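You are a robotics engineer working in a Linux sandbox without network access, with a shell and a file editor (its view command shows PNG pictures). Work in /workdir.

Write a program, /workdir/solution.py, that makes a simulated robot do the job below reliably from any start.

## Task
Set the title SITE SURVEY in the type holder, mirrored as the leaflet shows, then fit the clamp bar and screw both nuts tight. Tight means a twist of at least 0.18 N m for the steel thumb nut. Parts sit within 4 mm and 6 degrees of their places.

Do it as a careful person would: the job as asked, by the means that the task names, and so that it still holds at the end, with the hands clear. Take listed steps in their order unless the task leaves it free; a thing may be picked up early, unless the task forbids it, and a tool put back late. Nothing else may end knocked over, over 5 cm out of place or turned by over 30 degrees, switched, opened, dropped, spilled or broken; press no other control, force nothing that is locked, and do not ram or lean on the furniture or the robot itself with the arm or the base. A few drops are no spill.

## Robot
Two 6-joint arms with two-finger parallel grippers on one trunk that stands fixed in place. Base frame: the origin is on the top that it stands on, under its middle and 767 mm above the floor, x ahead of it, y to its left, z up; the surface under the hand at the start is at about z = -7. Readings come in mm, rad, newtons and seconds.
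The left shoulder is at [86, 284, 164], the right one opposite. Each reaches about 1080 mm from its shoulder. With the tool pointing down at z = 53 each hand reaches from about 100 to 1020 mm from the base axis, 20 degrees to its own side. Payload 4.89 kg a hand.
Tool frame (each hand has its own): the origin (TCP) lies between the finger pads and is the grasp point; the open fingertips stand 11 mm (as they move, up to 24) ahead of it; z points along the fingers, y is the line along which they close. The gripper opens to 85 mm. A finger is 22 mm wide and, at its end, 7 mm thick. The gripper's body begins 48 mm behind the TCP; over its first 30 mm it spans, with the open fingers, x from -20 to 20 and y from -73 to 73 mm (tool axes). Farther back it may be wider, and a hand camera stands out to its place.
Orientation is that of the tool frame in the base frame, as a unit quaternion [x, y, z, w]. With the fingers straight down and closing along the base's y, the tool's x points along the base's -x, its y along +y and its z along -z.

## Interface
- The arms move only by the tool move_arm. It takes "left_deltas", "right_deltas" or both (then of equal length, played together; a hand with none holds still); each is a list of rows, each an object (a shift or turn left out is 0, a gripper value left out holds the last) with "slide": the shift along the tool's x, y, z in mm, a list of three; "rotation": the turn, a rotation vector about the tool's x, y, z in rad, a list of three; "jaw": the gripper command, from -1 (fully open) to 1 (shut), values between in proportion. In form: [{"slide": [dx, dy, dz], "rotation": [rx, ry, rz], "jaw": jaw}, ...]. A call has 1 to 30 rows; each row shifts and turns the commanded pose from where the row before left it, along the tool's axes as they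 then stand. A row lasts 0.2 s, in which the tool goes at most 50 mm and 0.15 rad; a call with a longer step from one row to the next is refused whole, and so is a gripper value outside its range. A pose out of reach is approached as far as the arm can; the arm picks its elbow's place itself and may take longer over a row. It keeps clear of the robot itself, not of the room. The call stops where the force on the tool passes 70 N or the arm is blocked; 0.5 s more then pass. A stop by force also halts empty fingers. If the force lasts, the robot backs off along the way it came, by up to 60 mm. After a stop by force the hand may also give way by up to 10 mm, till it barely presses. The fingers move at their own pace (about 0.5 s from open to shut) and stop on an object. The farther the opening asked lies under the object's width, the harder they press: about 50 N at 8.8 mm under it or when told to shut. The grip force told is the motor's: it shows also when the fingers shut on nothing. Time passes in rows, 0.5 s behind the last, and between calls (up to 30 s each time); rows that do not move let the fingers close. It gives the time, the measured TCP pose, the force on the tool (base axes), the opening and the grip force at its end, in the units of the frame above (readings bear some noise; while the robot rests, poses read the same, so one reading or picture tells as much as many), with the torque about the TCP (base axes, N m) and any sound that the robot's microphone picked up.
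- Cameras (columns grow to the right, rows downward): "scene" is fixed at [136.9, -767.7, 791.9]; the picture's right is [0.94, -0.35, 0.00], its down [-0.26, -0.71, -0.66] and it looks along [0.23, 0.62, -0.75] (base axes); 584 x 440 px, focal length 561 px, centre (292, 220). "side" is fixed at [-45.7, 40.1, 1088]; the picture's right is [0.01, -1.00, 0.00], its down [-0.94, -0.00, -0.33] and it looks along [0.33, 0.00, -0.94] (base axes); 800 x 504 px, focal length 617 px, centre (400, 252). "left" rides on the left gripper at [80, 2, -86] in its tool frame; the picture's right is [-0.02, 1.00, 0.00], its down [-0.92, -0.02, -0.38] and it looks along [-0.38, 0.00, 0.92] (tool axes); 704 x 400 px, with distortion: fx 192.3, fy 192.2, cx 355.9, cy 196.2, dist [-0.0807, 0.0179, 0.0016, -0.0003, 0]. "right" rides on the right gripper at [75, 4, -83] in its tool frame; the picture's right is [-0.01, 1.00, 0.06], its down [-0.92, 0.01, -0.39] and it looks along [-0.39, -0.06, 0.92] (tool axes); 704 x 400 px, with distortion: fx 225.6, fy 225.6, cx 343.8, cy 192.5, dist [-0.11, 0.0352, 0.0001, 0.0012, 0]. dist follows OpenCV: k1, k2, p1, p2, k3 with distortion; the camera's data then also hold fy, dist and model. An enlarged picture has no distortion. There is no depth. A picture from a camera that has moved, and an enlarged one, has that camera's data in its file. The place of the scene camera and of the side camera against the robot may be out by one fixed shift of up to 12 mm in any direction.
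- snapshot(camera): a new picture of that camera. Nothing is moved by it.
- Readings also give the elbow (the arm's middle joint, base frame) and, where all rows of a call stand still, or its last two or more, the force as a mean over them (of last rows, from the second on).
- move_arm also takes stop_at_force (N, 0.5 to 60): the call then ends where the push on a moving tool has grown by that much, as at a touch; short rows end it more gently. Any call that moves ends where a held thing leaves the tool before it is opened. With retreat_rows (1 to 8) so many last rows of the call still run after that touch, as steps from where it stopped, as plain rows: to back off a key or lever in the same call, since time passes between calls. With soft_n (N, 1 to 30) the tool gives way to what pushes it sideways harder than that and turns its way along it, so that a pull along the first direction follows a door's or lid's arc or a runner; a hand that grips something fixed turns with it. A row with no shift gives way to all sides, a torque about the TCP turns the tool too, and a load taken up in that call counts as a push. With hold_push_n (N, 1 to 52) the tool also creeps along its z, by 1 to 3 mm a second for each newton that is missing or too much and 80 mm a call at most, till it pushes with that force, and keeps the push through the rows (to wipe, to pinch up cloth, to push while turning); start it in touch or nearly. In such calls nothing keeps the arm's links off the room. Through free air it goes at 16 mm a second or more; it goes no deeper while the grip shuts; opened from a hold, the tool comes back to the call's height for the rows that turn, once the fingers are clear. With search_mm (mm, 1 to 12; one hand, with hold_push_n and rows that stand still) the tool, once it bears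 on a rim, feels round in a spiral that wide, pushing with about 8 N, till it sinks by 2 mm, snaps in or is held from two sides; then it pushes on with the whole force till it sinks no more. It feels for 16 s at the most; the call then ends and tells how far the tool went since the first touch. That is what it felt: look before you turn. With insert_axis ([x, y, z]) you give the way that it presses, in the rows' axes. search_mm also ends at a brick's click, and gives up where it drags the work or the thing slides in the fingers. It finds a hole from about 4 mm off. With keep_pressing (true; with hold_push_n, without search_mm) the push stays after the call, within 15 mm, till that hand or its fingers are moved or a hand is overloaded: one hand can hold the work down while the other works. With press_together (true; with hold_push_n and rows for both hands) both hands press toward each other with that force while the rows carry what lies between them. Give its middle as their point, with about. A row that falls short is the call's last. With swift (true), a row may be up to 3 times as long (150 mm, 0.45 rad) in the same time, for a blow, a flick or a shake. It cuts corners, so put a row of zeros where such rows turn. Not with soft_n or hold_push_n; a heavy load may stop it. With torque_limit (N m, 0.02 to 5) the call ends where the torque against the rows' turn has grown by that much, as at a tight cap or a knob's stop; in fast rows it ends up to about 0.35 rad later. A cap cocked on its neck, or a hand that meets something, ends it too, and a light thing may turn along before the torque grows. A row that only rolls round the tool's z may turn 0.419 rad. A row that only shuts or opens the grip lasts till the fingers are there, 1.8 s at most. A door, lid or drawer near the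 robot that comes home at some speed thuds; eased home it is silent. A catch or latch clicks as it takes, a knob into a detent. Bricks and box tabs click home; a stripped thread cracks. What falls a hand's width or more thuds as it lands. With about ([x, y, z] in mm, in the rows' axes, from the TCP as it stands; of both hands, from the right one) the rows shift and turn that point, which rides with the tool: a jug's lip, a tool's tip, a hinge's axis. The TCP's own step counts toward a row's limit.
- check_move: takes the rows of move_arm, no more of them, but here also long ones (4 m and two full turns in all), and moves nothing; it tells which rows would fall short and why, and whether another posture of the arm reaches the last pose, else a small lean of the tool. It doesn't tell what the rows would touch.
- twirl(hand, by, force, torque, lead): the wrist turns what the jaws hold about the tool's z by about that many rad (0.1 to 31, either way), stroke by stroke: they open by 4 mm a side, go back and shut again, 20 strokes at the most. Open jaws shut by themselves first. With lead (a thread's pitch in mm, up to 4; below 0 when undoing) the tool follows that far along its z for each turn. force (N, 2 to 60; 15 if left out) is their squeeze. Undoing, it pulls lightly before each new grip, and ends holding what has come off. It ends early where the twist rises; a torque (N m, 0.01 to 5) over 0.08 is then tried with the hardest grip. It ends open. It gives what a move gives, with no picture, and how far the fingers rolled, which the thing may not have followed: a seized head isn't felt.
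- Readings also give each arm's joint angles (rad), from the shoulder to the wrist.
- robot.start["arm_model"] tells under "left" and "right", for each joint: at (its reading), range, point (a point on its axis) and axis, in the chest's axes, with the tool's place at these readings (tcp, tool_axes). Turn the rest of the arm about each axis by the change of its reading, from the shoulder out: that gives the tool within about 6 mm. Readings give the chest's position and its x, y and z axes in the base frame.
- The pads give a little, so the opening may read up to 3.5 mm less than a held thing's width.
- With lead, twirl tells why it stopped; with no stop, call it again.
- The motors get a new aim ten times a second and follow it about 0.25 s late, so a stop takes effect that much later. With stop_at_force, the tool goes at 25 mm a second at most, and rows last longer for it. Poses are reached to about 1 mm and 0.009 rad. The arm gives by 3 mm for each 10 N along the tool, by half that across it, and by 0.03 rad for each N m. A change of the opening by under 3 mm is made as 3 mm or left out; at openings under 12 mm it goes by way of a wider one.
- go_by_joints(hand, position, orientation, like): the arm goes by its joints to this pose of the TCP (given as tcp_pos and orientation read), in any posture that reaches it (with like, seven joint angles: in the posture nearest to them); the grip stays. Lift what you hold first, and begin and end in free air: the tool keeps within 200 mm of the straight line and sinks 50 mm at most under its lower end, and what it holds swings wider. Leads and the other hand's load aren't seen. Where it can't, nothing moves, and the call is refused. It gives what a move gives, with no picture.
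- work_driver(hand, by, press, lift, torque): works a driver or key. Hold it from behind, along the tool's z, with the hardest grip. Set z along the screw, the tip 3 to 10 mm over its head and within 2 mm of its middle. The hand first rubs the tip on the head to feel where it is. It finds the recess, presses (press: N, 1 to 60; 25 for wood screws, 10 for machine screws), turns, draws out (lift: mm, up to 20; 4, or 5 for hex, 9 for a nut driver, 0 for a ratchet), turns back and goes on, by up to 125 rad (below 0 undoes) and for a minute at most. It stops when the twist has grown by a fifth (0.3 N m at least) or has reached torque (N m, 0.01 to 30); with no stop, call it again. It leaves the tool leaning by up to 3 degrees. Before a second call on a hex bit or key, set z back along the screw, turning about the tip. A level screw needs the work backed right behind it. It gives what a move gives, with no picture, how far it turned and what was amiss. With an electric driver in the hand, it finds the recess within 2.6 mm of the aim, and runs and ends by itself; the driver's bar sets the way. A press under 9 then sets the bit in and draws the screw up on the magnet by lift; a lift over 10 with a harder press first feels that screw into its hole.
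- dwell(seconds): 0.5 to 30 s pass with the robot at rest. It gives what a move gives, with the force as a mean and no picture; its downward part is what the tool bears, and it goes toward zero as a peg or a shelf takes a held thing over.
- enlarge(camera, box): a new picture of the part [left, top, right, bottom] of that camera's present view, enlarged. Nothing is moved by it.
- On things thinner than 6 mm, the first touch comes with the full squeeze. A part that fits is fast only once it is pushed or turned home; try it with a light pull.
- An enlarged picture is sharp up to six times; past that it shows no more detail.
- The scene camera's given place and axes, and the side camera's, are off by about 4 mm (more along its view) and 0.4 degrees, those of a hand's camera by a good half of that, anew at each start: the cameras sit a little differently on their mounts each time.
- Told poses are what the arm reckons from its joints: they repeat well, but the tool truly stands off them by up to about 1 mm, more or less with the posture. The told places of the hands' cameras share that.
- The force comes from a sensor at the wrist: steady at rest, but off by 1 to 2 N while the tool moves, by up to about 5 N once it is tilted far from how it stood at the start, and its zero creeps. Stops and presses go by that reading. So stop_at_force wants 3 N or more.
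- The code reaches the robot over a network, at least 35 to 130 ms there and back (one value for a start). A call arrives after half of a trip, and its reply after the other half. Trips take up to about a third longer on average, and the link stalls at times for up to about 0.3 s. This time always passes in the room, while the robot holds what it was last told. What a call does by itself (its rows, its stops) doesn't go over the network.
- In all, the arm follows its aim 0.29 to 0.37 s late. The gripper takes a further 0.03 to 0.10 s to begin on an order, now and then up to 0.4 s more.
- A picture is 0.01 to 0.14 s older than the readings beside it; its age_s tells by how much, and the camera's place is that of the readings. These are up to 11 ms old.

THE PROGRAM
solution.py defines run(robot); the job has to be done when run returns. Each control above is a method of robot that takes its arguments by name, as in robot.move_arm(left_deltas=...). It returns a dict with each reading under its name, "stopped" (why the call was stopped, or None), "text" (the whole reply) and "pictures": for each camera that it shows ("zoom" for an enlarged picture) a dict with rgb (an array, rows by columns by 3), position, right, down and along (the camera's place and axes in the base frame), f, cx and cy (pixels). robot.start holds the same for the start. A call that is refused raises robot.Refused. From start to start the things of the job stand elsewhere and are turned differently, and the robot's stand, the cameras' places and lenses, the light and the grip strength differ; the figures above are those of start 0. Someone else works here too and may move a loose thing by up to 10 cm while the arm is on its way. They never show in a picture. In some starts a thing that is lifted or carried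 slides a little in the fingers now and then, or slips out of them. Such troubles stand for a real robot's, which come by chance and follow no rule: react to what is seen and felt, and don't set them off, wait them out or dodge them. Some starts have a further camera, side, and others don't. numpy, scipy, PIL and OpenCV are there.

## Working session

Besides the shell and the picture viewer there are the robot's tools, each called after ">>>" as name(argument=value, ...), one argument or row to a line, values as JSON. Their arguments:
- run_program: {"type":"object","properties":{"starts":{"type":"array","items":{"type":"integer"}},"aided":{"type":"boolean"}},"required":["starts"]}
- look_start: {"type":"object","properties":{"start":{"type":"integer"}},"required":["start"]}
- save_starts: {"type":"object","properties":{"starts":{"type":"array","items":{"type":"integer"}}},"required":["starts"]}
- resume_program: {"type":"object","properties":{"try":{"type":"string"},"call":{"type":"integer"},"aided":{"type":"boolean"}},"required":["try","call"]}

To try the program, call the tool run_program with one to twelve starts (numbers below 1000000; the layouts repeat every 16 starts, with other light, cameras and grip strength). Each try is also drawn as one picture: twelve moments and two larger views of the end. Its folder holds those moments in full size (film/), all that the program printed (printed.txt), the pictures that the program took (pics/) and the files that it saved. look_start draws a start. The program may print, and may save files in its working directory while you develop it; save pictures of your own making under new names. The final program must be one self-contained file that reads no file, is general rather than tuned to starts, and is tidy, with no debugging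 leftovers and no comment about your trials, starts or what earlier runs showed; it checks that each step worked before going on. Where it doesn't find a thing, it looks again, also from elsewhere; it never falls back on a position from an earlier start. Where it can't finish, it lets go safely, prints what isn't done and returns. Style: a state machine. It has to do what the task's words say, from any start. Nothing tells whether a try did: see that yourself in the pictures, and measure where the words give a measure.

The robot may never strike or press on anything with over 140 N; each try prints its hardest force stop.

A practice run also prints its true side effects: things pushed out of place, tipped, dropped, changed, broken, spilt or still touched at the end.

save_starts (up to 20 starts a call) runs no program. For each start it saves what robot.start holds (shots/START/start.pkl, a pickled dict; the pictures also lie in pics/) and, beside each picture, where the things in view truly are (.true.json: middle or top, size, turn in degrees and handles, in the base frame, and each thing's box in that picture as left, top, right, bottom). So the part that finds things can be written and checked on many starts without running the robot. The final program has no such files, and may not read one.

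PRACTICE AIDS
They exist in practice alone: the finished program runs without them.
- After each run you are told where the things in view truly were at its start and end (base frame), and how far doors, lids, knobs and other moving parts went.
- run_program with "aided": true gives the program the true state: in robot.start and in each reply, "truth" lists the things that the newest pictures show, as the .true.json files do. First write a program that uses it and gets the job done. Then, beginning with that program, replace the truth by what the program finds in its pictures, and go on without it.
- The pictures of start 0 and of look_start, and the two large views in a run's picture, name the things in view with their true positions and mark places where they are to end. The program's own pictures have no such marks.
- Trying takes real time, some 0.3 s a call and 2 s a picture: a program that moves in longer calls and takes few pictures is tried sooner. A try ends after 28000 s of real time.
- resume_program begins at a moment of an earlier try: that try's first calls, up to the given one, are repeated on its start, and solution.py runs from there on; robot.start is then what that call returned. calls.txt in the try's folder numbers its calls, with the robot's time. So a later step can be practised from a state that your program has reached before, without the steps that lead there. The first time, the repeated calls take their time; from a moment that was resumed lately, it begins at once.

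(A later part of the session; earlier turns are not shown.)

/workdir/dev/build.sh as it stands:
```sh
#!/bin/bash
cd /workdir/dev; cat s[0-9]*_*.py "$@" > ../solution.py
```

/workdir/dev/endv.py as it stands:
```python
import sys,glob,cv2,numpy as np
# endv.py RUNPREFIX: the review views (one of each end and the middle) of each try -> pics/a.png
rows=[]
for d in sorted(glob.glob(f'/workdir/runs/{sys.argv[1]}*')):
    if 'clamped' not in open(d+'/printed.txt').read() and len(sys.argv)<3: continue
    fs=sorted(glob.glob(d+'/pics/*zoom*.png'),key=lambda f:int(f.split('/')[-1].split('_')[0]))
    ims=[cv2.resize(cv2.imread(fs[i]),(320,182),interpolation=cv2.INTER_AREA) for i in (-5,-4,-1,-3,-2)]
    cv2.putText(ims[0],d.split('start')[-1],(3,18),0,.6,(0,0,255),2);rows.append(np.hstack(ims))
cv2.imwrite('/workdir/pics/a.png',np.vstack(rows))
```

>>> run_program(
  starts=[1109,27,43,78,42,1036,56,20],
  aided=true,
)

```text
start 1109: the program ran to its end; ended at 18 s after 4 calls; force stops 0; side effects: none; picture: runs/052_start1109/film.png
truly, at the start (base frame, mm): type holder middle [331.0, 72.0, 8.0], turned -126.0 degrees; brass letter s middle [433.0, 390.0, 6.0], turned -72.0 degrees; brass letter i middle [289.0, -105.0, 6.0], turned -104.0 degrees; brass letter t middle [498.0, -335.0, 12.0], turned 4.0 degrees; brass letter e middle [248.0, 235.0, 12.0], turned -3.0 degrees; brass space middle [403.0, -150.0, 10.0], turned -111.0 degrees; brass letter s middle [158.0, 231.0, 6.0], turned 173.0 degrees; brass letter u middle [155.0, 177.0, 6.0], turned -36.0 degrees; brass letter r middle [410.0, 287.0, 12.0], turned 47.0 degrees; brass letter v middle [364.0, 346.0, 12.0], turned 84.0 degrees; brass letter e middle [356.0, -178.0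, 12.0], turned 102.0 degrees; brass letter y middle [185.0, 394.0, 12.0], turned 74.0 degrees; clamp bar middle [388.0, -309.0, 17.0], turned 5.0 degrees; steel thumb nut middle [255.0, -166.0, 5.0], turned -74.0 degrees; steel thumb nut middle [193.0, -122.0, -1.0], turned -146.0 degrees; type leaflet middle [626.0, 33.0, 129.0], turned -73.0 degrees
truly, at the end (base frame, mm): type holder middle [331.0, 72.0, 8.0], turned -126.0 degrees; brass letter s middle [433.0, 390.0, 6.0], turned -72.0 degrees; brass letter i middle [289.0, -105.0, 6.0], turned -104.0 degrees; brass letter t middle [498.0, -335.0, 12.0], turned 4.0 degrees; brass letter e middle [248.0, 235.0, 12.0], turned -3.0 degrees; brass space middle [403.0, -150.0, 10.0], turned -111.0 degrees; brass letter s middle [158.0, 231.0, 6.0], turned 173.0 degrees; brass letter u middle [155.0, 177.0, 6.0], turned -36.0 degrees; brass letter r middle [410.0, 287.0, 12.0], turned 47.0 degrees; brass letter v middle [364.0, 346.0, 12.0], turned 84.0 degrees; brass letter e middle [356.0, -178.0, 12.0], turned 102.0 degrees; brass letter y middle [185.0, 394.0, 12.0], turned 74.0 degrees; clamp bar middle [388.0, -309.0, 17.0], turned 5.0 degrees; steel thumb nut middle [255.0, -166.0, 5.0], turned -74.0 degrees; steel thumb nut middle [193.0, -122.0, -1.0], turned -146.0 degrees; brass letter n middle [349.0, 428.0, 10.0], turned -80.0 degrees
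r [588.0, -199.0, 315.0] ; r [330.0, -449.0, 300.0] ; l [656.0, 231.0, 316.0] ; l [329.0, 450.0, 301.0] ;

start 27: the program ran to its end; ended at 12 s after 4 calls; force stops 0; side effects: none; picture: runs/052_start27/film.png
truly, at the start (base frame, mm): type holder middle [395.0, 14.0, 5.0], turned -27.0 degrees; brass letter s middle [259.0, 281.0, 8.0], turned 160.0 degrees; brass letter i middle [340.0, 273.0, 8.0], turned 133.0 degrees; brass letter t middle [258.0, 132.0, 2.0], turned 49.0 degrees; brass letter e middle [469.0, 336.0, 2.0], turned 125.0 degrees; brass space middle [532.0, -260.0, 6.0], turned -125.0 degrees; brass letter s middle [329.0, -231.0, 8.0], turned 30.0 degrees; brass letter u middle [475.0, 244.0, 2.0], turned 22.0 degrees; brass letter r middle [499.0, -381.0, 2.0], turned 12.0 degrees; brass letter v middle [398.0, 390.0, 8.0], turned 50.0 degrees; brass letter e middle [552.0, -168.0, 2.0], turned -168.0 degrees; brass letter y middle [276.0, 398.0, 2.0], turned -45.0 degrees; clamp bar middle [288.0, -346.0, 6.0], turned -136.0 degrees; steel thumb nut middle [476.0, -245.0, 2.0], turned -168.0 degrees; steel thumb nut middle [250.0, -157.0, -4.0], turned -83.0 degrees; pencil middle [721.0, 514.0, 66.0], turned 49.0 degrees
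truly, at the end (base frame, mm): type holder middle [395.0, 14.0, 5.0], turned -27.0 degrees; brass letter s middle [259.0, 281.0, 8.0], turned 160.0 degrees; brass letter i middle [340.0, 273.0, 8.0], turned 133.0 degrees; brass letter t middle [258.0, 132.0, 2.0], turned 49.0 degrees; brass letter e middle [469.0, 336.0, 2.0], turned 125.0 degrees; brass space middle [532.0, -260.0, 6.0], turned -125.0 degrees; brass letter s middle [329.0, -231.0, 8.0], turned 30.0 degrees; brass letter u middle [475.0, 244.0, 2.0], turned 22.0 degrees; brass letter r middle [499.0, -381.0, 2.0], turned 12.0 degrees; brass letter v middle [398.0, 390.0, 8.0], turned 50.0 degrees; brass letter e middle [552.0, -168.0, 2.0], turned -168.0 degrees; brass letter y middle [276.0, 398.0, 2.0], turned -45.0 degrees; clamp bar middle [288.0, -346.0, 6.0], turned -136.0 degrees; steel thumb nut middle [476.0, -245.0, 2.0], turned -168.0 degrees; steel thumb nut middle [250.0, -157.0, -4.0], turned -83.0 degrees; brass letter n middle [387.0, 354.0, 9.0], turned -80.0 degrees
r [526.0, -198.0, 332.0] ; r [329.0, -450.0, 300.0] ; l [674.0, 321.0, 314.0] ; l [329.0, 450.0, 300.0] ;

start 43: the program ran to its end; ended at 16 s after 4 calls; force stops 0; side effects: none; picture: runs/052_start43/film.png
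truly, at the start (base frame, mm): type holder middle [395.0, 14.0, 5.0], turned -27.0 degrees; brass letter s middle [259.0, 281.0, 8.0], turned 160.0 degrees; brass letter i middle [340.0, 273.0, 8.0], turned 133.0 degrees; brass letter t middle [258.0, 132.0, 2.0], turned 49.0 degrees; brass letter e middle [469.0, 336.0, 2.0], turned 125.0 degrees; brass space middle [532.0, -260.0, 6.0], turned -125.0 degrees; brass letter s middle [329.0, -231.0, 8.0], turned 30.0 degrees; brass letter u middle [475.0, 244.0, 2.0], turned 22.0 degrees; brass letter r middle [499.0, -381.0, 2.0], turned 12.0 degrees; brass letter v middle [398.0, 390.0, 8.0], turned 50.0 degrees; brass letter e middle [552.0, -168.0, 2.0], turned -168.0 degrees; brass letter y middle [276.0, 398.0, 2.0], turned -45.0 degrees; clamp bar middle [288.0, -346.0, 6.0], turned -136.0 degrees; steel thumb nut middle [476.0, -245.0, 2.0], turned -168.0 degrees; steel thumb nut middle [250.0, -157.0, -4.0], turned -83.0 degrees; type leaflet middle [675.0, 110.0, 119.0], turned -97.0 degrees
truly, at the end (base frame, mm): type holder middle [395.0, 14.0, 5.0], turned -27.0 degrees; brass letter s middle [259.0, 281.0, 8.0], turned 160.0 degrees; brass letter i middle [340.0, 273.0, 8.0], turned 133.0 degrees; brass letter t middle [258.0, 132.0, 2.0], turned 49.0 degrees; brass letter e middle [469.0, 336.0, 2.0], turned 125.0 degrees; brass space middle [532.0, -260.0, 6.0], turned -125.0 degrees; brass letter s middle [329.0, -231.0, 8.0], turned 30.0 degrees; brass letter u middle [475.0, 244.0, 2.0], turned 22.0 degrees; brass letter r middle [499.0, -381.0, 2.0], turned 12.0 degrees; brass letter v middle [398.0, 390.0, 8.0], turned 50.0 degrees; brass letter e middle [552.0, -168.0, 2.0], turned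 -168.0 degrees; brass letter y middle [276.0, 398.0, 2.0], turned -45.0 degrees; clamp bar middle [288.0, -346.0, 6.0], turned -136.0 degrees; steel thumb nut middle [476.0, -245.0, 2.0], turned -168.0 degrees; steel thumb nut middle [250.0, -157.0, -4.0], turned -83.0 degrees; brass letter n middle [387.0, 354.0, 9.0], turned -80.0 degrees
r [555.0, -250.0, 316.0] ; r [330.0, -449.0, 300.0] ; l [636.0, 196.0, 316.0] ; l [329.0, 450.0, 300.0] ;

start 78: the program ran to its end; ended at 13 s after 4 calls; force stops 0; side effects: none; picture: runs/052_start78/film.png
truly, at the start (base frame, mm): type holder middle [304.0, -27.0, 4.0], turned 111.0 degrees; brass letter s middle [398.0, 275.0, 1.0], turned -116.0 degrees; brass letter i middle [368.0, -256.0, 7.0], turned 159.0 degrees; brass letter t middle [298.0, 298.0, 7.0], turned -43.0 degrees; brass letter e middle [178.0, 191.0, 7.0], turned 86.0 degrees; brass space middle [195.0, -252.0, 0.0], turned -35.0 degrees; brass letter s middle [235.0, 189.0, 7.0], turned 84.0 degrees; brass letter u middle [183.0, 295.0, 7.0], turned -75.0 degrees; brass letter r middle [307.0, -181.0, 4.0], turned 132.0 degrees; brass letter v middle [462.0, 197.0, 1.0], turned -31.0 degrees; brass letter e middle [205.0, -305.0, 1.0], turned 31.0 degrees; brass letter y middle [367.0, 130.0, 7.0], turned -179.0 degrees; clamp bar middle [455.0, -413.0, 8.0], turned 129.0 degrees; steel thumb nut middle [459.0, -277.0, 1.0], turned 69.0 degrees; steel thumb nut middle [410.0, -216.0, 1.0], turned 109.0 degrees; type leaflet middle [646.0, -84.0, 130.0], turned -89.0 degrees
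truly, at the end (base frame, mm): type holder middle [304.0, -27.0, 4.0], turned 111.0 degrees; brass letter s middle [398.0, 275.0, 1.0], turned -116.0 degrees; brass letter i middle [368.0, -256.0, 7.0], turned 159.0 degrees; brass letter t middle [298.0, 298.0, 7.0], turned -43.0 degrees; brass letter e middle [178.0, 191.0, 7.0], turned 86.0 degrees; brass space middle [195.0, -252.0, 0.0], turned -35.0 degrees; brass letter s middle [235.0, 189.0, 7.0], turned 84.0 degrees; brass letter u middle [183.0, 295.0, 7.0], turned -75.0 degrees; brass letter r middle [307.0, -181.0, 4.0], turned 132.0 degrees; brass letter v middle [462.0, 197.0, 1.0], turned -31.0 degrees; brass letter e middle [205.0, -305.0, 1.0], turned 31.0 degrees; brass letter y middle [367.0, 130.0, 7.0], turned -179.0 degrees; clamp bar middle [455.0, -413.0, 8.0], turned 129.0 degrees; steel thumb nut middle [459.0, -277.0, 1.0], turned 69.0 degrees; steel thumb nut middle [410.0, -216.0, 1.0], turned 109.0 degrees; brass letter n middle [337.0, 311.0, 8.0], turned -83.0 degrees
r [654.0, -220.0, 316.0] ; r [329.0, -449.0, 300.0] ; l [650.0, 288.0, 315.0] ; l [330.0, 449.0, 300.0] ;

start 42: the program ran to its end; ended at 12 s after 4 calls; force stops 0; side effects: none; picture: runs/052_start42/film.png
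truly, at the start (base frame, mm): type holder middle [451.0, 45.0, 11.0], turned -61.0 degrees; brass letter s middle [320.0, 372.0, 15.0], turned 24.0 degrees; brass letter i middle [197.0, -224.0, 8.0], turned -109.0 degrees; brass letter t middle [544.0, 280.0, 4.0], turned -99.0 degrees; brass letter e middle [370.0, 324.0, 15.0], turned -172.0 degrees; brass space middle [214.0, -109.0, 7.0], turned -126.0 degrees; brass letter s middle [289.0, 236.0, 15.0], turned -112.0 degrees; brass letter u middle [341.0, -283.0, 14.0], turned -176.0 degrees; brass letter r middle [518.0, -161.0, 7.0], turned -91.0 degrees; brass letter v middle [504.0, 353.0, 15.0], turned 166.0 degrees; brass letter e middle [450.0, 371.0, 15.0], turned -5.0 degrees; brass letter y middle [230.0, 238.0, 8.0], turned -168.0 degrees; clamp bar middle [467.0, -327.0, 17.0], turned 19.0 degrees; steel thumb nut middle [448.0, -267.0, 8.0], turned -56.0 degrees; steel thumb nut middle [332.0, -189.0, 8.0], turned -155.0 degrees; pencil middle [698.0, 422.0, 73.0], turned 3.0 degrees
truly, at the end (base frame, mm): type holder middle [451.0, 45.0, 11.0], turned -61.0 degrees; brass letter s middle [320.0, 372.0, 15.0], turned 24.0 degrees; brass letter i middle [197.0, -224.0, 8.0], turned -109.0 degrees; brass letter t middle [544.0, 280.0, 4.0], turned -99.0 degrees; brass letter e middle [370.0, 324.0, 15.0], turned -172.0 degrees; brass space middle [214.0, -109.0, 7.0], turned -126.0 degrees; brass letter s middle [289.0, 236.0, 15.0], turned -112.0 degrees; brass letter u middle [341.0, -283.0, 14.0], turned -176.0 degrees; brass letter r middle [518.0, -161.0, 7.0], turned -91.0 degrees; brass letter v middle [504.0, 353.0, 15.0], turned 166.0 degrees; brass letter e middle [450.0, 371.0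, 15.0], turned -5.0 degrees; brass letter y middle [230.0, 238.0, 8.0], turned -168.0 degrees; clamp bar middle [467.0, -327.0, 17.0], turned 19.0 degrees; steel thumb nut middle [448.0, -267.0, 8.0], turned -56.0 degrees; steel thumb nut middle [332.0, -189.0, 8.0], turned -155.0 degrees; cover letter middle [297.0, -569.0, -2.0], its own corners [[181.0, -701.0, -2.0], [397.0, -714.0, -2.0], [413.0, -436.0, -2.0], [198.0, -423.0, -3.0]], 100% lying open
r [549.0, -115.0, 319.0] ; r [329.0, -449.0, 300.0] ; l [656.0, 401.0, 315.0] ; l [330.0, 450.0, 300.0] ;

start 1036: the program ran to its end; ended at 8 s after 4 calls; force stops 0; side effects: none; picture: runs/052_start1036/film.png
truly, at the start (base frame, mm): type holder middle [351.0, 3.0, 12.0], turned 161.0 degrees; brass letter s middle [464.0, 110.0, 15.0], turned 21.0 degrees; brass letter i middle [317.0, -438.0, 9.0], turned 151.0 degrees; brass letter t middle [278.0, 271.0, 15.0], turned -167.0 degrees; brass letter e middle [201.0, 117.0, 9.0], turned -81.0 degrees; brass space middle [410.0, -440.0, 8.0], turned -156.0 degrees; brass letter s middle [389.0, 145.0, 15.0], turned 44.0 degrees; brass letter u middle [363.0, -335.0, 15.0], turned -67.0 degrees; brass letter r middle [460.0, 202.0, 15.0], turned -58.0 degrees; brass letter v middle [232.0, 283.0, 9.0], turned 9.0 degrees; brass letter e middle [242.0, -198.0, 9.0], turned 105.0 degrees; brass letter y middle [352.0, 154.0, 15.0], turned -49.0 degrees; clamp bar middle [214.0, -387.0, 11.0], turned -106.0 degrees; steel thumb nut middle [382.0, -291.0, 9.0], turned 12.0 degrees; steel thumb nut middle [466.0, -176.0, 4.0], turned -73.0 degrees; pencil middle [712.0, 381.0, 79.0], turned -35.0 degrees
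truly, at the end (base frame, mm): type holder middle [351.0, 3.0, 12.0], turned 161.0 degrees; brass letter s middle [464.0, 110.0, 15.0], turned 21.0 degrees; brass letter i middle [317.0, -438.0, 9.0], turned 151.0 degrees; brass letter t middle [278.0, 271.0, 15.0], turned -167.0 degrees; brass letter e middle [201.0, 117.0, 9.0], turned -81.0 degrees; brass space middle [410.0, -440.0, 8.0], turned -156.0 degrees; brass letter s middle [389.0, 145.0, 15.0], turned 44.0 degrees; brass letter u middle [363.0, -335.0, 15.0], turned -67.0 degrees; brass letter r middle [460.0, 202.0, 15.0], turned -58.0 degrees; brass letter v middle [232.0, 283.0, 9.0], turned 9.0 degrees; brass letter e middle [242.0, -198.0, 9.0], turned 105.0 degrees; brass letter y middle [352.0, 154.0, 15.0], turned -49.0 degrees; clamp bar middle [214.0, -387.0, 11.0], turned -106.0 degrees; steel thumb nut middle [382.0, -291.0, 9.0], turned 12.0 degrees; steel thumb nut middle [466.0, -176.0, 4.0], turned -73.0 degrees; punch lever middle [361.0, 670.0, 110.0], turned to -0.0 degrees (shut 0.0, open 25.0)
truly, parts that move: punch lever turns from 0 (shut) to 25 (open) degrees: -0 at the start, -0 to -0 on the way, -0 at the end
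r [420.0, -556.0, 353.0] ; r [329.0, -450.0, 300.0] ; l [680.0, 399.0, 315.0] ; l [330.0, 449.0, 300.0] ;

start 56: the program ran to its end; ended at 14 s after 4 calls; force stops 0; side effects: none; picture: runs/052_start56/film.png
truly, at the start (base frame, mm): type holder middle [318.0, -25.0, 7.0], turned -46.0 degrees; brass letter s middle [386.0, -238.0, 11.0], turned 172.0 degrees; brass letter i middle [500.0, -332.0, 11.0], turned -67.0 degrees; brass letter t middle [307.0, 225.0, 11.0], turned -174.0 degrees; brass letter e middle [310.0, 323.0, 11.0], turned 2.0 degrees; brass space middle [340.0, 280.0, 9.0], turned -85.0 degrees; brass letter s middle [516.0, 307.0, 4.0], turned 130.0 degrees; brass letter u middle [219.0, 333.0, 4.0], turned -180.0 degrees; brass letter r middle [198.0, -290.0, 4.0], turned 122.0 degrees; brass letter v middle [469.0, 254.0, 11.0], turned 74.0 degrees; brass letter e middle [469.0, -271.0, 11.0], turned -102.0 degrees; brass letter y middle [265.0, 284.0, 11.0], turned -127.0 degrees; clamp bar middle [390.0, -422.0, 14.0], turned 168.0 degrees; steel thumb nut middle [426.0, -348.0, 4.0], turned -51.0 degrees; steel thumb nut middle [465.0, -379.0, 4.0], turned 116.0 degrees; pencil middle [799.0, 382.0, 65.0], turned -1.0 degrees
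truly, at the end (base frame, mm): type holder middle [318.0, -25.0, 7.0], turned -46.0 degrees; brass letter s middle [386.0, -238.0, 11.0], turned 172.0 degrees; brass letter i middle [500.0, -332.0, 11.0], turned -67.0 degrees; brass letter t middle [307.0, 225.0, 11.0], turned -174.0 degrees; brass letter e middle [310.0, 323.0, 11.0], turned 2.0 degrees; brass space middle [340.0, 280.0, 9.0], turned -85.0 degrees; brass letter s middle [516.0, 307.0, 4.0], turned 130.0 degrees; brass letter u middle [219.0, 333.0, 4.0], turned -180.0 degrees; brass letter r middle [198.0, -290.0, 4.0], turned 122.0 degrees; brass letter v middle [469.0, 254.0, 11.0], turned 74.0 degrees; brass letter e middle [469.0, -271.0, 11.0], turned -102.0 degrees; brass letter y middle [265.0, 284.0, 11.0], turned -127.0 degrees; clamp bar middle [390.0, -422.0, 14.0], turned 168.0 degrees; steel thumb nut middle [426.0, -348.0, 4.0], turned -51.0 degrees; steel thumb nut middle [465.0, -379.0, 4.0], turned 116.0 degrees; clamp board middle [374.0, -306.0, -1.0], turned -103.0 degrees
r [664.0, -203.0, 315.0] ; r [330.0, -450.0, 299.0] ; l [620.0, 382.0, 316.0] ; l [330.0, 450.0, 300.0] ;

start 20: the program ran to its end; ended at 15 s after 4 calls; force stops 0; side effects: none; picture: runs/052_start20/film.png
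truly, at the start (base frame, mm): type holder middle [314.0, 27.0, 8.0], turned -46.0 degrees; brass letter s middle [239.0, 323.0, 12.0], turned 6.0 degrees; brass letter i middle [360.0, -379.0, 6.0], turned 37.0 degrees; brass letter t middle [442.0, 165.0, 6.0], turned -39.0 degrees; brass letter e middle [430.0, 230.0, 6.0], turned 1.0 degrees; brass space middle [451.0, -269.0, 10.0], turned -58.0 degrees; brass letter s middle [265.0, -286.0, 12.0], turned 162.0 degrees; brass letter u middle [143.0, 277.0, 6.0], turned 2.0 degrees; brass letter r middle [167.0, -294.0, 6.0], turned -82.0 degrees; brass letter v middle [290.0, 335.0, 12.0], turned 26.0 degrees; brass letter e middle [281.0, 280.0, 12.0], turned 28.0 degrees; brass letter y middle [235.0, 252.0, 12.0], turned -143.0 degrees; clamp bar middle [307.0, -339.0, 17.0], turned -172.0 degrees; steel thumb nut middle [264.0, -191.0, 5.0], turned 59.0 degrees; steel thumb nut middle [301.0, -382.0, -1.0], turned 38.0 degrees; type leaflet middle [614.0, 65.0, 137.0], turned -95.0 degrees
truly, at the end (base frame, mm): type holder middle [314.0, 27.0, 8.0], turned -46.0 degrees; brass letter s middle [239.0, 323.0, 12.0], turned 6.0 degrees; brass letter i middle [360.0, -379.0, 6.0], turned 37.0 degrees; brass letter t middle [442.0, 165.0, 6.0], turned -39.0 degrees; brass letter e middle [430.0, 230.0, 6.0], turned 1.0 degrees; brass space middle [451.0, -269.0, 10.0], turned -58.0 degrees; brass letter s middle [265.0, -286.0, 12.0], turned 162.0 degrees; brass letter u middle [143.0, 277.0, 6.0], turned 2.0 degrees; brass letter r middle [167.0, -294.0, 6.0], turned -82.0 degrees; brass letter v middle [290.0, 335.0, 12.0], turned 26.0 degrees; brass letter e middle [281.0, 280.0, 12.0], turned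 28.0 degrees; brass letter y middle [235.0, 252.0, 12.0], turned -143.0 degrees; clamp bar middle [307.0, -339.0, 17.0], turned -172.0 degrees; steel thumb nut middle [264.0, -191.0, 5.0], turned 59.0 degrees; steel thumb nut middle [301.0, -382.0, -1.0], turned 38.0 degrees; brass letter n middle [324.0, 389.0, 12.0], turned -75.0 degrees
r [658.0, -367.0, 315.0] ; r [330.0, -450.0, 300.0] ; l [571.0, 196.0, 315.0] ; l [329.0, 449.0, 300.0] ;
```

```bash
cd /workdir/dev; ./build.sh; python3 lint.py | grep -v "unused def\|layer"; tail -4 ../solution.py; cp ../solution.py ../dev/solution_053.txt
```

```text
2208 lines


def run(robot):
    Job(robot).run()
```

>>> run_program(
  starts=[1113,1114,1115,1116,1117,1118,1119,1120,1121,1125],
)

```text
start 1113: the program ran to its end; ended at 1524 s after 898 calls; force stops 0; side effects: none; picture: runs/053_start1113/film.png
truly, at the start (base frame, mm): type holder middle [333.0, 59.0, 12.0], turned 33.0 degrees; brass letter s middle [173.0, 268.0, 15.0], turned -150.0 degrees; brass letter i middle [354.0, -105.0, 10.0], turned -156.0 degrees; brass letter t middle [233.0, 410.0, 15.0], turned -168.0 degrees; brass letter e middle [290.0, 443.0, 10.0], turned 117.0 degrees; brass space middle [251.0, -277.0, 14.0], turned -120.0 degrees; brass letter s middle [219.0, 265.0, 15.0], turned 180.0 degrees; brass letter u middle [410.0, 367.0, 10.0], turned 102.0 degrees; brass letter r middle [265.0, -363.0, 16.0], turned 168.0 degrees; brass letter v middle [285.0, 240.0, 15.0], turned -5.0 degrees; brass letter e middle [202.0, -270.0, 10.0], turned -76.0 degrees; brass letter y middle [206.0, 353.0, 15.0], turned -180.0 degrees; clamp bar middle [380.0, -317.0, 21.0], turned 8.0 degrees; steel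 thumb nut middle [403.0, -243.0, 9.0], turned -52.0 degrees; steel thumb nut middle [193.0, -209.0, 3.0], turned -101.0 degrees; punch lever middle [289.0, 809.0, 109.0], turned to -0.0 degrees (shut 0.0, open 25.0)
truly, at the end (base frame, mm): type holder middle [334.0, 59.0, 12.0], turned 33.0 degrees; brass letter s middle [393.0, 108.0, 21.0], turned 33.0 degrees; brass letter i middle [383.0, 102.0, 21.0], turned -147.0 degrees; brass letter t middle [372.0, 95.0, 21.0], turned 33.0 degrees; brass letter e middle [360.0, 87.0, 21.0], turned 33.0 degrees; brass space middle [349.0, 80.0, 19.0], turned 33.0 degrees; brass letter s middle [339.0, 73.0, 21.0], turned 33.0 degrees; brass letter u middle [326.0, 64.0, 21.0], turned 33.0 degrees; brass letter r middle [312.0, 55.0, 21.0], turned 33.0 degrees; brass letter v middle [298.0, 46.0, 21.0], turned 33.0 degrees; brass letter e middle [284.0, 36.0, 21.0], turned 33.0 degrees; brass letter y middle [270.0, 27.0, 21.0], turned 33.0 degrees; clamp bar middle [342.0, 47.0, 22.0], turned 33.0 degrees; steel thumb nut middle [246.0, -16.0, 26.0], turned -6.0 degrees; steel thumb nut middle [437.0, 110.0, 26.0], turned -79.0 degrees; brass letter n middle [332.0, 380.0, 16.0], turned -84.0 degrees
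truly, parts that move: punch lever turns from 0 (shut) to 25 (open) degrees: -0 at the start, -0 to -0 on the way, -0 at the end; old report foot prong root turns from 0 (shut) to 75 (open) degrees: -0 at the start, -0 to -0 on the way, -0 at the end
The letter S sits badly in the fingers and is taken anew.
The space sits badly in the fingers and is taken anew.
The title is set and clamped.

start 1114: the program ran to its end; ended at 1517 s after 830 calls; force stops 0; side effects: none; picture: runs/053_start1114/film.png
truly, at the start (base frame, mm): type holder middle [451.0, 45.0, 11.0], turned -61.0 degrees; brass letter s middle [320.0, 372.0, 15.0], turned 24.0 degrees; brass letter i middle [197.0, -224.0, 8.0], turned -109.0 degrees; brass letter t middle [541.0, 280.0, 4.0], turned -13.0 degrees; brass letter e middle [370.0, 324.0, 15.0], turned -172.0 degrees; brass space middle [214.0, -109.0, 7.0], turned -126.0 degrees; brass letter s middle [289.0, 236.0, 15.0], turned -112.0 degrees; brass letter u middle [341.0, -283.0, 14.0], turned -176.0 degrees; brass letter r middle [517.0, -161.0, 7.0], turned -91.0 degrees; brass letter v middle [504.0, 353.0, 15.0], turned 166.0 degrees; brass letter e middle [450.0, 371.0, 15.0], turned -5.0 degrees; brass letter y middle [230.0, 238.0, 8.0], turned -168.0 degrees; clamp bar middle [467.0, -327.0, 17.0], turned 19.0 degrees; steel thumb nut middle [448.0, -267.0, 8.0], turned -56.0 degrees; steel thumb nut middle [332.0, -189.0, 8.0], turned -155.0 degrees; pencil middle [697.0, 431.0, 73.0], turned 5.0 degrees
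truly, at the end (base frame, mm): type holder middle [454.0, 41.0, 11.0], turned -61.0 degrees; brass letter s middle [496.0, -19.0, 19.0], turned -61.0 degrees; brass letter i middle [490.0, -9.0, 19.0], turned 119.0 degrees; brass letter t middle [485.0, 1.0, 19.0], turned -61.0 degrees; brass letter e middle [436.0, 91.0, 19.0], turned -61.0 degrees; brass space middle [472.0, 25.0, 18.0], turned -61.0 degrees; brass letter s middle [466.0, 35.0, 19.0], turned -61.0 degrees; brass letter u middle [459.0, 48.0, 19.0], turned -61.0 degrees; brass letter r middle [451.0, 62.0, 19.0], turned -61.0 degrees; brass letter v middle [443.0, 77.0, 19.0], turned -61.0 degrees; brass letter e middle [478.0, 14.0, 19.0], turned -61.0 degrees; brass letter y middle [428.0, 105.0, 19.0], turned -61.0 degrees; clamp bar middle [441.0, 34.0, 20.0], turned -61.0 degrees; steel thumb nut middle [388.0, 131.0, 24.0], turned 126.0 degrees; steel thumb nut middle [494.0, -62.0, 24.0], turned -14.0 degrees; cover letter middle [297.0, -569.0, -2.0], its own corners [[181.0, -701.0, -2.0], [397.0, -714.0, -2.0], [413.0, -436.0, -2.0], [198.0, -423.0, -3.0]], 100% lying open
The title is set and clamped.

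start 1115: the program ran to its end; ended at 1739 s after 1103 calls; force stops 0; side effects: none; picture: runs/053_start1115/film.png
truly, at the start (base frame, mm): type holder middle [395.0, 14.0, 5.0], turned -27.0 degrees; brass letter s middle [259.0, 281.0, 8.0], turned 160.0 degrees; brass letter i middle [340.0, 273.0, 8.0], turned 133.0 degrees; brass letter t middle [258.0, 132.0, 2.0], turned 49.0 degrees; brass letter e middle [469.0, 336.0, 2.0], turned 125.0 degrees; brass space middle [532.0, -260.0, 6.0], turned -125.0 degrees; brass letter s middle [329.0, -231.0, 8.0], turned 30.0 degrees; brass letter u middle [475.0, 244.0, 2.0], turned 22.0 degrees; brass letter r middle [499.0, -381.0, 2.0], turned 12.0 degrees; brass letter v middle [398.0, 390.0, 8.0], turned 50.0 degrees; brass letter e middle [552.0, -168.0, 2.0], turned -168.0 degrees; brass letter y middle [276.0, 398.0, 2.0], turned -45.0 degrees; clamp bar middle [288.0, -346.0, 6.0], turned -136.0 degrees; steel thumb nut middle [476.0, -245.0, 2.0], turned -168.0 degrees; steel thumb nut middle [250.0, -157.0, -4.0], turned -83.0 degrees; brass letter l middle [497.0, -173.0, 9.0], turned -84.0 degrees
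truly, at the end (base frame, mm): type holder middle [398.0, 12.0, 5.0], turned -27.0 degrees; brass letter s middle [466.0, -14.0, 13.0], turned -27.0 degrees; brass letter i middle [456.0, -9.0, 13.0], turned 153.0 degrees; brass letter t middle [445.0, -4.0, 13.0], turned -27.0 degrees; brass letter e middle [432.0, 2.0, 13.0], turned -27.0 degrees; brass space middle [422.0, 8.0, 11.0], turned 153.0 degrees; brass letter s middle [411.0, 13.0, 13.0], turned -27.0 degrees; brass letter u middle [398.0, 20.0, 13.0], turned -27.0 degrees; brass letter r middle [384.0, 27.0, 13.0], turned -27.0 degrees; brass letter v middle [369.0, 35.0, 13.0], turned -27.0 degrees; brass letter e middle [355.0, 41.0, 13.0], turned -27.0 degrees; brass letter y middle [341.0, 49.0, 13.0], turned -27.0 degrees; clamp bar middle [391.0, -1.0, 14.0], turned -27.0 degrees; steel thumb nut middle [294.0, 48.0, 18.0], turned 125.0 degrees; steel thumb nut middle [488.0, -50.0, 18.0], turned 163.0 degrees; brass letter n middle [387.0, 354.0, 9.0], turned -80.0 degrees
The letter S sits badly in the fingers and is taken anew.
The space sits badly in the fingers and is taken anew.
PUT_DOWN: the right arm stopped: stopped in row 3 (right hand): the held thing left the tool; the commanded pose is now the measured one.
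PUT_DOWN: the left arm stopped: stopped in row 5 (left hand): the held thing left the tool; the commanded pose is now the measured one.
PUT_DOWN: the left arm stopped: stopped in row 14 (left hand): the held thing left the tool; the commanded pose is now the measured one.
The title is set and clamped.

start 1116: the program ran to its end; ended at 1798 s after 1179 calls; force stops 0; side effects: none; picture: runs/053_start1116/film.png
truly, at the start (base frame, mm): type holder middle [351.0, 3.0, 12.0], turned 161.0 degrees; brass letter s middle [464.0, 110.0, 15.0], turned 21.0 degrees; brass letter i middle [317.0, -438.0, 9.0], turned 151.0 degrees; brass letter t middle [278.0, 271.0, 15.0], turned -167.0 degrees; brass letter e middle [201.0, 117.0, 9.0], turned -81.0 degrees; brass space middle [410.0, -440.0, 8.0], turned -156.0 degrees; brass letter s middle [389.0, 145.0, 15.0], turned 44.0 degrees; brass letter u middle [363.0, -335.0, 15.0], turned -67.0 degrees; brass letter r middle [460.0, 202.0, 15.0], turned -58.0 degrees; brass letter v middle [232.0, 283.0, 9.0], turned 9.0 degrees; brass letter e middle [242.0, -198.0, 9.0], turned 105.0 degrees; brass letter y middle [352.0, 154.0, 15.0], turned -49.0 degrees; clamp bar middle [214.0, -387.0, 11.0], turned -107.0 degrees; steel thumb nut middle [382.0, -291.0, 9.0], turned 12.0 degrees; steel thumb nut middle [466.0, -176.0, 4.0], turned -73.0 degrees; pencil middle [706.0, 373.0, 79.0], turned -37.0 degrees
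truly, at the end (base frame, mm): type holder middle [345.0, 3.0, 12.0], turned 161.0 degrees; brass letter s middle [332.0, -1.0, 20.0], turned 161.0 degrees; brass letter i middle [287.0, 15.0, 20.0], turned 161.0 degrees; brass letter t middle [298.0, 11.0, 20.0], turned 161.0 degrees; brass letter e middle [311.0, 7.0, 20.0], turned 161.0 degrees; brass space middle [322.0, 3.0, 18.0], turned 161.0 degrees; brass letter s middle [276.0, 19.0, 20.0], turned 161.0 degrees; brass letter u middle [346.0, -6.0, 20.0], turned 161.0 degrees; brass letter r middle [360.0, -11.0, 20.0], turned 161.0 degrees; brass letter v middle [376.0, -16.0, 20.0], turned 161.0 degrees; brass letter e middle [390.0, -21.0, 20.0], turned 161.0 degrees; brass letter y middle [405.0, -26.0, 20.0], turned 161.0 degrees; clamp bar middle [350.0, 16.0, 21.0], turned -19.0 degrees; steel thumb nut middle [449.0, -18.0, 24.0], turned -166.0 degrees; steel thumb nut middle [250.0, 50.0, 24.0], turned 112.0 degrees; punch lever middle [361.0, 670.0, 110.0], turned to -0.0 degrees (shut 0.0, open 25.0)
truly, parts that move: punch lever turns from 0 (shut) to 25 (open) degrees: -0 at the start, -0 to -0 on the way, -0 at the end
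The title is set and clamped.

start 1117: the program ran to its end; ended at 1429 s after 783 calls; force stops 0; side effects: none; picture: runs/053_start1117/film.png
truly, at the start (base frame, mm): type holder middle [383.0, 25.0, 11.0], turned -119.0 degrees; brass letter s middle [195.0, 277.0, 8.0], turned -75.0 degrees; brass letter i middle [527.0, -369.0, 8.0], turned 45.0 degrees; brass letter t middle [211.0, 417.0, 8.0], turned 4.0 degrees; brass letter e middle [490.0, 228.0, 4.0], turned 76.0 degrees; brass space middle [272.0, -293.0, 12.0], turned -96.0 degrees; brass letter s middle [411.0, 446.0, 8.0], turned -107.0 degrees; brass letter u middle [483.0, 328.0, 8.0], turned 29.0 degrees; brass letter r middle [256.0, 161.0, 14.0], turned -98.0 degrees; brass letter v middle [422.0, -183.0, 14.0], turned -18.0 degrees; brass letter e middle [325.0, -299.0, 14.0], turned -67.0 degrees; brass letter y middle [195.0, 142.0, 8.0], turned 171.0 degrees; clamp bar middle [381.0, -387.0, 12.0], turned -86.0 degrees; steel thumb nut middle [405.0, -168.0, 8.0], turned 50.0 degrees; steel thumb nut middle [246.0, -195.0, 8.0], turned -55.0 degrees; pencil middle [633.0, 425.0, 76.0], turned 32.0 degrees
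truly, at the end (base frame, mm): type holder middle [382.0, 23.0, 11.0], turned -120.0 degrees; brass letter s middle [383.0, 9.0, 19.0], turned -120.0 degrees; brass letter i middle [358.0, -35.0, 19.0], turned 60.0 degrees; brass letter t middle [364.0, -24.0, 19.0], turned -120.0 degrees; brass letter e middle [371.0, -12.0, 19.0], turned -120.0 degrees; brass space middle [377.0, -1.0, 17.0], turned 60.0 degrees; brass letter s middle [352.0, -45.0, 19.0], turned -120.0 degrees; brass letter u middle [390.0, 22.0, 19.0], turned -120.0 degrees; brass letter r middle [399.0, 37.0, 19.0], turned -120.0 degrees; brass letter v middle [407.0, 51.0, 19.0], turned -120.0 degrees; brass letter e middle [415.0, 65.0, 19.0], turned -120.0 degrees; brass letter y middle [423.0, 79.0, 19.0], turned -120.0 degrees; clamp bar middle [369.0, 31.0, 20.0], turned 60.0 degrees; steel thumb nut middle [424.0, 128.0, 24.0], turned 2.0 degrees; steel thumb nut middle [314.0, -66.0, 24.0], turned -117.0 degrees; brass letter n middle [403.0, 380.0, 14.0], turned -80.0 degrees
truly, parts that move: old report foot prong turns from 0 (shut) to 90 (open) degrees: 90 at the start, 90 to 90 on the way, 90 at the end
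The title is set and clamped.

start 1118: the program ran to its end; ended at 1245 s after 734 calls; force stops 0; side effects: none; picture: runs/053_start1118/film.png
truly, at the start (base frame, mm): type holder middle [304.0, -27.0, 4.0], turned 111.0 degrees; brass letter s middle [398.0, 274.0, 1.0], turned -116.0 degrees; brass letter i middle [368.0, -256.0, 7.0], turned 159.0 degrees; brass letter t middle [298.0, 297.0, 7.0], turned -43.0 degrees; brass letter e middle [179.0, 191.0, 7.0], turned 86.0 degrees; brass space middle [195.0, -252.0, 0.0], turned -35.0 degrees; brass letter s middle [235.0, 189.0, 7.0], turned 84.0 degrees; brass letter u middle [183.0, 295.0, 7.0], turned -75.0 degrees; brass letter r middle [307.0, -181.0, 4.0], turned 132.0 degrees; brass letter v middle [462.0, 197.0, 1.0], turned -31.0 degrees; brass letter e middle [205.0, -305.0, 1.0], turned 31.0 degrees; brass letter y middle [367.0, 130.0, 7.0], turned -179.0 degrees; clamp bar middle [454.0, -413.0, 8.0], turned 129.0 degrees; steel thumb nut middle [459.0, -277.0, 1.0], turned 69.0 degrees; steel thumb nut middle [410.0, -216.0, 1.0], turned 109.0 degrees; type leaflet middle [646.0, -84.0, 130.0], turned -89.0 degrees
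truly, at the end (base frame, mm): type holder middle [300.0, -23.0, 4.0], turned 111.0 degrees; brass letter s middle [268.0, 39.0, 11.0], turned 111.0 degrees; brass letter i middle [272.0, 29.0, 11.0], turned -69.0 degrees; brass letter t middle [276.0, 18.0, 11.0], turned 111.0 degrees; brass letter e middle [281.0, 6.0, 11.0], turned 111.0 degrees; brass space middle [285.0, -5.0, 10.0], turned -69.0 degrees; brass letter s middle [289.0, -16.0, 11.0], turned 111.0 degrees; brass letter u middle [294.0, -28.0, 11.0], turned 111.0 degrees; brass letter r middle [300.0, -43.0, 11.0], turned 111.0 degrees; brass letter v middle [305.0, -57.0, 11.0], turned 111.0 degrees; brass letter e middle [311.0, -71.0, 11.0], turned 111.0 degrees; brass letter y middle [316.0, -85.0, 11.0], turned 111.0 degrees; clamp bar middle [313.0, -18.0, 12.0], turned 112.0 degrees; steel thumb nut middle [351.0, -114.0, 16.0], turned -69.0 degrees; steel thumb nut middle [275.0, 79.0, 16.0], turned -32.0 degrees; brass letter n middle [337.0, 311.0, 8.0], turned -83.0 degrees
truly, parts that move: old report foot prong turns from 0 (shut) to 90 (open) degrees: 90 at the start, 90 to 90 on the way, 90 at the end
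The title is set and clamped.

start 1119: the program ran to its end; ended at 1312 s after 761 calls; force stops 0; side effects: none; picture: runs/053_start1119/film.png
truly, at the start (base frame, mm): type holder middle [400.0, 60.0, 12.0], turned 157.0 degrees; brass letter s middle [338.0, 436.0, 16.0], turned 22.0 degrees; brass letter i middle [285.0, -300.0, 16.0], turned 133.0 degrees; brass letter t middle [480.0, -227.0, 16.0], turned -6.0 degrees; brass letter e middle [369.0, 235.0, 16.0], turned -95.0 degrees; brass space middle [250.0, -193.0, 14.0], turned -132.0 degrees; brass letter s middle [458.0, 394.0, 16.0], turned 11.0 degrees; brass letter u middle [433.0, 292.0, 16.0], turned -14.0 degrees; brass letter r middle [374.0, 391.0, 16.0], turned -159.0 degrees; brass letter v middle [283.0, 282.0, 16.0], turned -53.0 degrees; brass letter e middle [217.0, -208.0, 13.0], turned 117.0 degrees; brass letter y middle [426.0, 413.0, 16.0], turned 149.0 degrees; clamp bar middle [279.0, -345.0, 17.0], turned -6.0 degrees; steel thumb nut middle [278.0, -139.0, 9.0], turned -155.0 degrees; steel thumb nut middle [244.0, -242.0, 9.0], turned -86.0 degrees; type leaflet middle [657.0, -73.0, 142.0], turned -97.0 degrees
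truly, at the end (base frame, mm): type holder middle [396.0, 61.0, 12.0], turned 157.0 degrees; brass letter s middle [325.0, 82.0, 21.0], turned 157.0 degrees; brass letter i middle [335.0, 78.0, 21.0], turned 157.0 degrees; brass letter t middle [347.0, 73.0, 21.0], turned 157.0 degrees; brass letter e middle [360.0, 68.0, 21.0], turned 157.0 degrees; brass space middle [371.0, 63.0, 19.0], turned 157.0 degrees; brass letter s middle [382.0, 58.0, 21.0], turned 157.0 degrees; brass letter u middle [396.0, 53.0, 21.0], turned 157.0 degrees; brass letter r middle [411.0, 46.0, 21.0], turned 157.0 degrees; brass letter v middle [426.0, 40.0, 21.0], turned 157.0 degrees; brass letter e middle [441.0, 34.0, 21.0], turned 157.0 degrees; brass letter y middle [456.0, 28.0, 21.0], turned 157.0 degrees; clamp bar middle [401.0, 75.0, 21.0], turned -23.0 degrees; steel thumb nut middle [299.0, 117.0, 25.0], turned 54.0 degrees; steel thumb nut middle [504.0, 32.0, 25.0], turned 92.0 degrees; brass letter n middle [469.0, 366.0, 17.0], turned -106.0 degrees
The title is set and clamped.

start 1120: the program ran to its end; ended at 1231 s after 772 calls; force stops 0; side effects: none; picture: runs/053_start1120/film.png
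truly, at the start (base frame, mm): type holder middle [351.0, -40.0, 7.0], turned 1.0 degrees; brass letter s middle [211.0, 250.0, 4.0], turned 68.0 degrees; brass letter i middle [301.0, -372.0, 10.0], turned 57.0 degrees; brass letter t middle [410.0, 184.0, 11.0], turned -3.0 degrees; brass letter e middle [227.0, 121.0, 4.0], turned 14.0 degrees; brass space middle [402.0, -296.0, 9.0], turned 56.0 degrees; brass letter s middle [414.0, 262.0, 11.0], turned 35.0 degrees; brass letter u middle [391.0, 289.0, 11.0], turned 8.0 degrees; brass letter r middle [364.0, -480.0, 4.0], turned -12.0 degrees; brass letter v middle [222.0, 313.0, 4.0], turned 40.0 degrees; brass letter e middle [187.0, -419.0, 10.0], turned -156.0 degrees; brass letter y middle [373.0, 75.0, 4.0], turned 2.0 degrees; clamp bar middle [218.0, -205.0, 6.0], turned -24.0 degrees; steel thumb nut middle [351.0, -326.0, 4.0], turned 63.0 degrees; steel thumb nut middle [210.0, -321.0, 4.0], turned 116.0 degrees; type leaflet middle [628.0, -186.0, 120.0], turned -93.0 degrees
truly, at the end (base frame, mm): type holder middle [352.0, -40.0, 7.0], turned 1.0 degrees; brass letter s middle [364.0, -32.0, 15.0], turned 1.0 degrees; brass letter i middle [413.0, -31.0, 15.0], turned 1.0 degrees; brass letter t middle [401.0, -31.0, 15.0], turned 1.0 degrees; brass letter e middle [387.0, -32.0, 15.0], turned 1.0 degrees; brass space middle [375.0, -32.0, 13.0], turned 1.0 degrees; brass letter s middle [424.0, -31.0, 15.0], turned 1.0 degrees; brass letter u middle [349.0, -33.0, 15.0], turned 1.0 degrees; brass letter r middle [333.0, -33.0, 15.0], turned 1.0 degrees; brass letter v middle [317.0, -33.0, 15.0], turned 1.0 degrees; brass letter e middle [302.0, -34.0, 15.0], turned 1.0 degrees; brass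 letter y middle [286.0, -34.0, 15.0], turned 1.0 degrees; clamp bar middle [353.0, -54.0, 16.0], turned -179.0 degrees; steel thumb nut middle [245.0, -57.0, 20.0], turned -146.0 degrees; steel thumb nut middle [460.0, -52.0, 20.0], turned -122.0 degrees; clamp board middle [321.0, -343.0, -1.0], turned -94.0 degrees
truly, parts that move: punch lever turns from 0 (shut) to 25 (open) degrees: -0 at the start, -0 to -0 on the way, -0 at the end
The title is set and clamped.

start 1121: the program ran to its end; ended at 1848 s after 1161 calls; force stops 0; side effects: none; picture: runs/053_start1121/film.png
truly, at the start (base frame, mm): type holder middle [393.0, 100.0, 9.0], turned 155.0 degrees; brass letter s middle [388.0, 240.0, 13.0], turned 105.0 degrees; brass letter i middle [454.0, -171.0, 13.0], turned 146.0 degrees; brass letter t middle [527.0, 279.0, 6.0], turned -43.0 degrees; brass letter e middle [477.0, 250.0, 13.0], turned -170.0 degrees; brass space middle [397.0, -217.0, 11.0], turned 166.0 degrees; brass letter s middle [495.0, 370.0, 13.0], turned 164.0 degrees; brass letter u middle [236.0, 359.0, 6.0], turned 81.0 degrees; brass letter r middle [240.0, -344.0, 13.0], turned 180.0 degrees; brass letter v middle [321.0, 436.0, 13.0], turned -47.0 degrees; brass letter e middle [427.0, -255.0, 13.0], turned -33.0 degrees; brass letter y middle [273.0, 277.0, 13.0], turned 53.0 degrees; clamp bar middle [295.0, -305.0, 18.0], turned 174.0 degrees; steel thumb nut middle [227.0, -252.0, 6.0], turned 20.0 degrees; steel thumb nut middle [415.0, -151.0, 6.0], turned 164.0 degrees; punch lever middle [384.0, 798.0, 106.0], turned to -0.0 degrees (shut 0.0, open 25.0)
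truly, at the end (base frame, mm): type holder middle [389.0, 101.0, 9.0], turned 155.0 degrees; brass letter s middle [374.0, 98.0, 18.0], turned 155.0 degrees; brass letter i middle [323.0, 122.0, 18.0], turned 155.0 degrees; brass letter t middle [335.0, 116.0, 18.0], turned 155.0 degrees; brass letter e middle [350.0, 110.0, 18.0], turned 155.0 degrees; brass space middle [362.0, 104.0, 17.0], turned -25.0 degrees; brass letter s middle [312.0, 127.0, 18.0], turned 155.0 degrees; brass letter u middle [389.0, 92.0, 18.0], turned 155.0 degrees; brass letter r middle [405.0, 84.0, 18.0], turned 155.0 degrees; brass letter v middle [422.0, 77.0, 18.0], turned 155.0 degrees; brass letter e middle [437.0, 69.0, 18.0], turned 155.0 degrees; brass letter y middle [454.0, 62.0, 18.0], turned 155.0 degrees; clamp bar middle [396.0, 115.0, 19.0], turned 155.0 degrees; steel thumb nut middle [506.0, 65.0, 24.0], turned 75.0 degrees; steel thumb nut middle [285.0, 166.0, 24.0], turned -175.0 degrees; brass letter n middle [465.0, 379.0, 12.0], turned -96.0 degrees
truly, parts that move: punch lever turns from 0 (shut) to 25 (open) degrees: -0 at the start, -0 to -0 on the way, -0 at the end; old report foot prong turns from 0 (shut) to 90 (open) degrees: 90 at the start, 90 to 90 on the way, 90 at the end
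A place could not be inspected: no hand gets to look there.
SET_PIECE: the left arm stopped: stopped in row 1 (left hand): the held thing left the tool; the commanded pose is now the measured one.
SET_PIECE: the right arm stopped: stopped in row 5 (right hand): the held thing left the tool; the commanded pose is now the measured one.
A place could not be inspected: no hand gets to look there.
PICK: the right arm stopped: stopped in row 3 (right hand): the held thing left the tool; the commanded pose is now the measured one.
PUT_DOWN: the right arm stopped: stopped in row 7 (right hand): the held thing left the tool; the commanded pose is now the measured one.
PICK: the right arm stopped: stopped in row 3 (right hand): the held thing left the tool; the commanded pose is now the measured one.
The letter E sits badly in the fingers and is taken anew.
The letter E sits badly in the fingers and is taken anew.
The thumb nut sits badly in the fingers and is taken anew.
The title is set and clamped.

start 1125: the program ran to its end; ended at 1364 s after 757 calls; force stops 1, the hardest at 70 N; side effects: none; picture: runs/053_start1125/film.png
truly, at the start (base frame, mm): type holder middle [331.0, 72.0, 8.0], turned -126.0 degrees; brass letter s middle [433.0, 390.0, 6.0], turned -72.0 degrees; brass letter i middle [289.0, -105.0, 6.0], turned -104.0 degrees; brass letter t middle [498.0, -335.0, 12.0], turned 4.0 degrees; brass letter e middle [248.0, 235.0, 12.0], turned -3.0 degrees; brass space middle [403.0, -150.0, 10.0], turned -111.0 degrees; brass letter s middle [158.0, 231.0, 6.0], turned 173.0 degrees; brass letter u middle [155.0, 177.0, 6.0], turned -36.0 degrees; brass letter r middle [410.0, 287.0, 12.0], turned 47.0 degrees; brass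 letter v middle [364.0, 346.0, 12.0], turned 84.0 degrees; brass letter e middle [356.0, -178.0, 12.0], turned 102.0 degrees; brass letter y middle [185.0, 394.0, 12.0], turned 74.0 degrees; clamp bar middle [388.0, -309.0, 17.0], turned 5.0 degrees; steel thumb nut middle [255.0, -166.0, 5.0], turned -74.0 degrees; steel thumb nut middle [193.0, -122.0, -1.0], turned -146.0 degrees; brass letter o middle [371.0, 286.0, 10.0], turned -82.0 degrees
truly, at the end (base frame, mm): type holder middle [324.0, 62.0, 8.0], turned -127.0 degrees; brass letter s middle [283.0, -6.0, 17.0], turned -127.0 degrees; brass letter i middle [291.0, 4.0, 17.0], turned -127.0 degrees; brass letter t middle [298.0, 14.0, 17.0], turned -127.0 degrees; brass letter e middle [308.0, 27.0, 17.0], turned -127.0 degrees; brass space middle [316.0, 37.0, 16.0], turned 53.0 degrees; brass letter s middle [323.0, 47.0, 17.0], turned -127.0 degrees; brass letter u middle [333.0, 60.0, 17.0], turned -127.0 degrees; brass letter r middle [343.0, 74.0, 17.0], turned -127.0 degrees; brass letter v middle [354.0, 89.0, 17.0], turned -127.0 degrees; brass letter e middle [364.0, 103.0, 17.0], turned -127.0 degrees; brass letter y middle [375.0, 117.0, 17.0], turned -127.0 degrees; clamp bar middle [311.0, 72.0, 18.0], turned -127.0 degrees; steel thumb nut middle [382.0, 167.0, 22.0], turned -98.0 degrees; steel thumb nut middle [240.0, -23.0, 22.0], turned 170.0 degrees; brass letter n middle [349.0, 428.0, 10.0], turned -80.0 degrees
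The space sits badly in the fingers and is taken anew.
The title is set and clamped.
```

```bash
cd /workdir; python3 dev/endv.py 053
```

```text
(no output)
```

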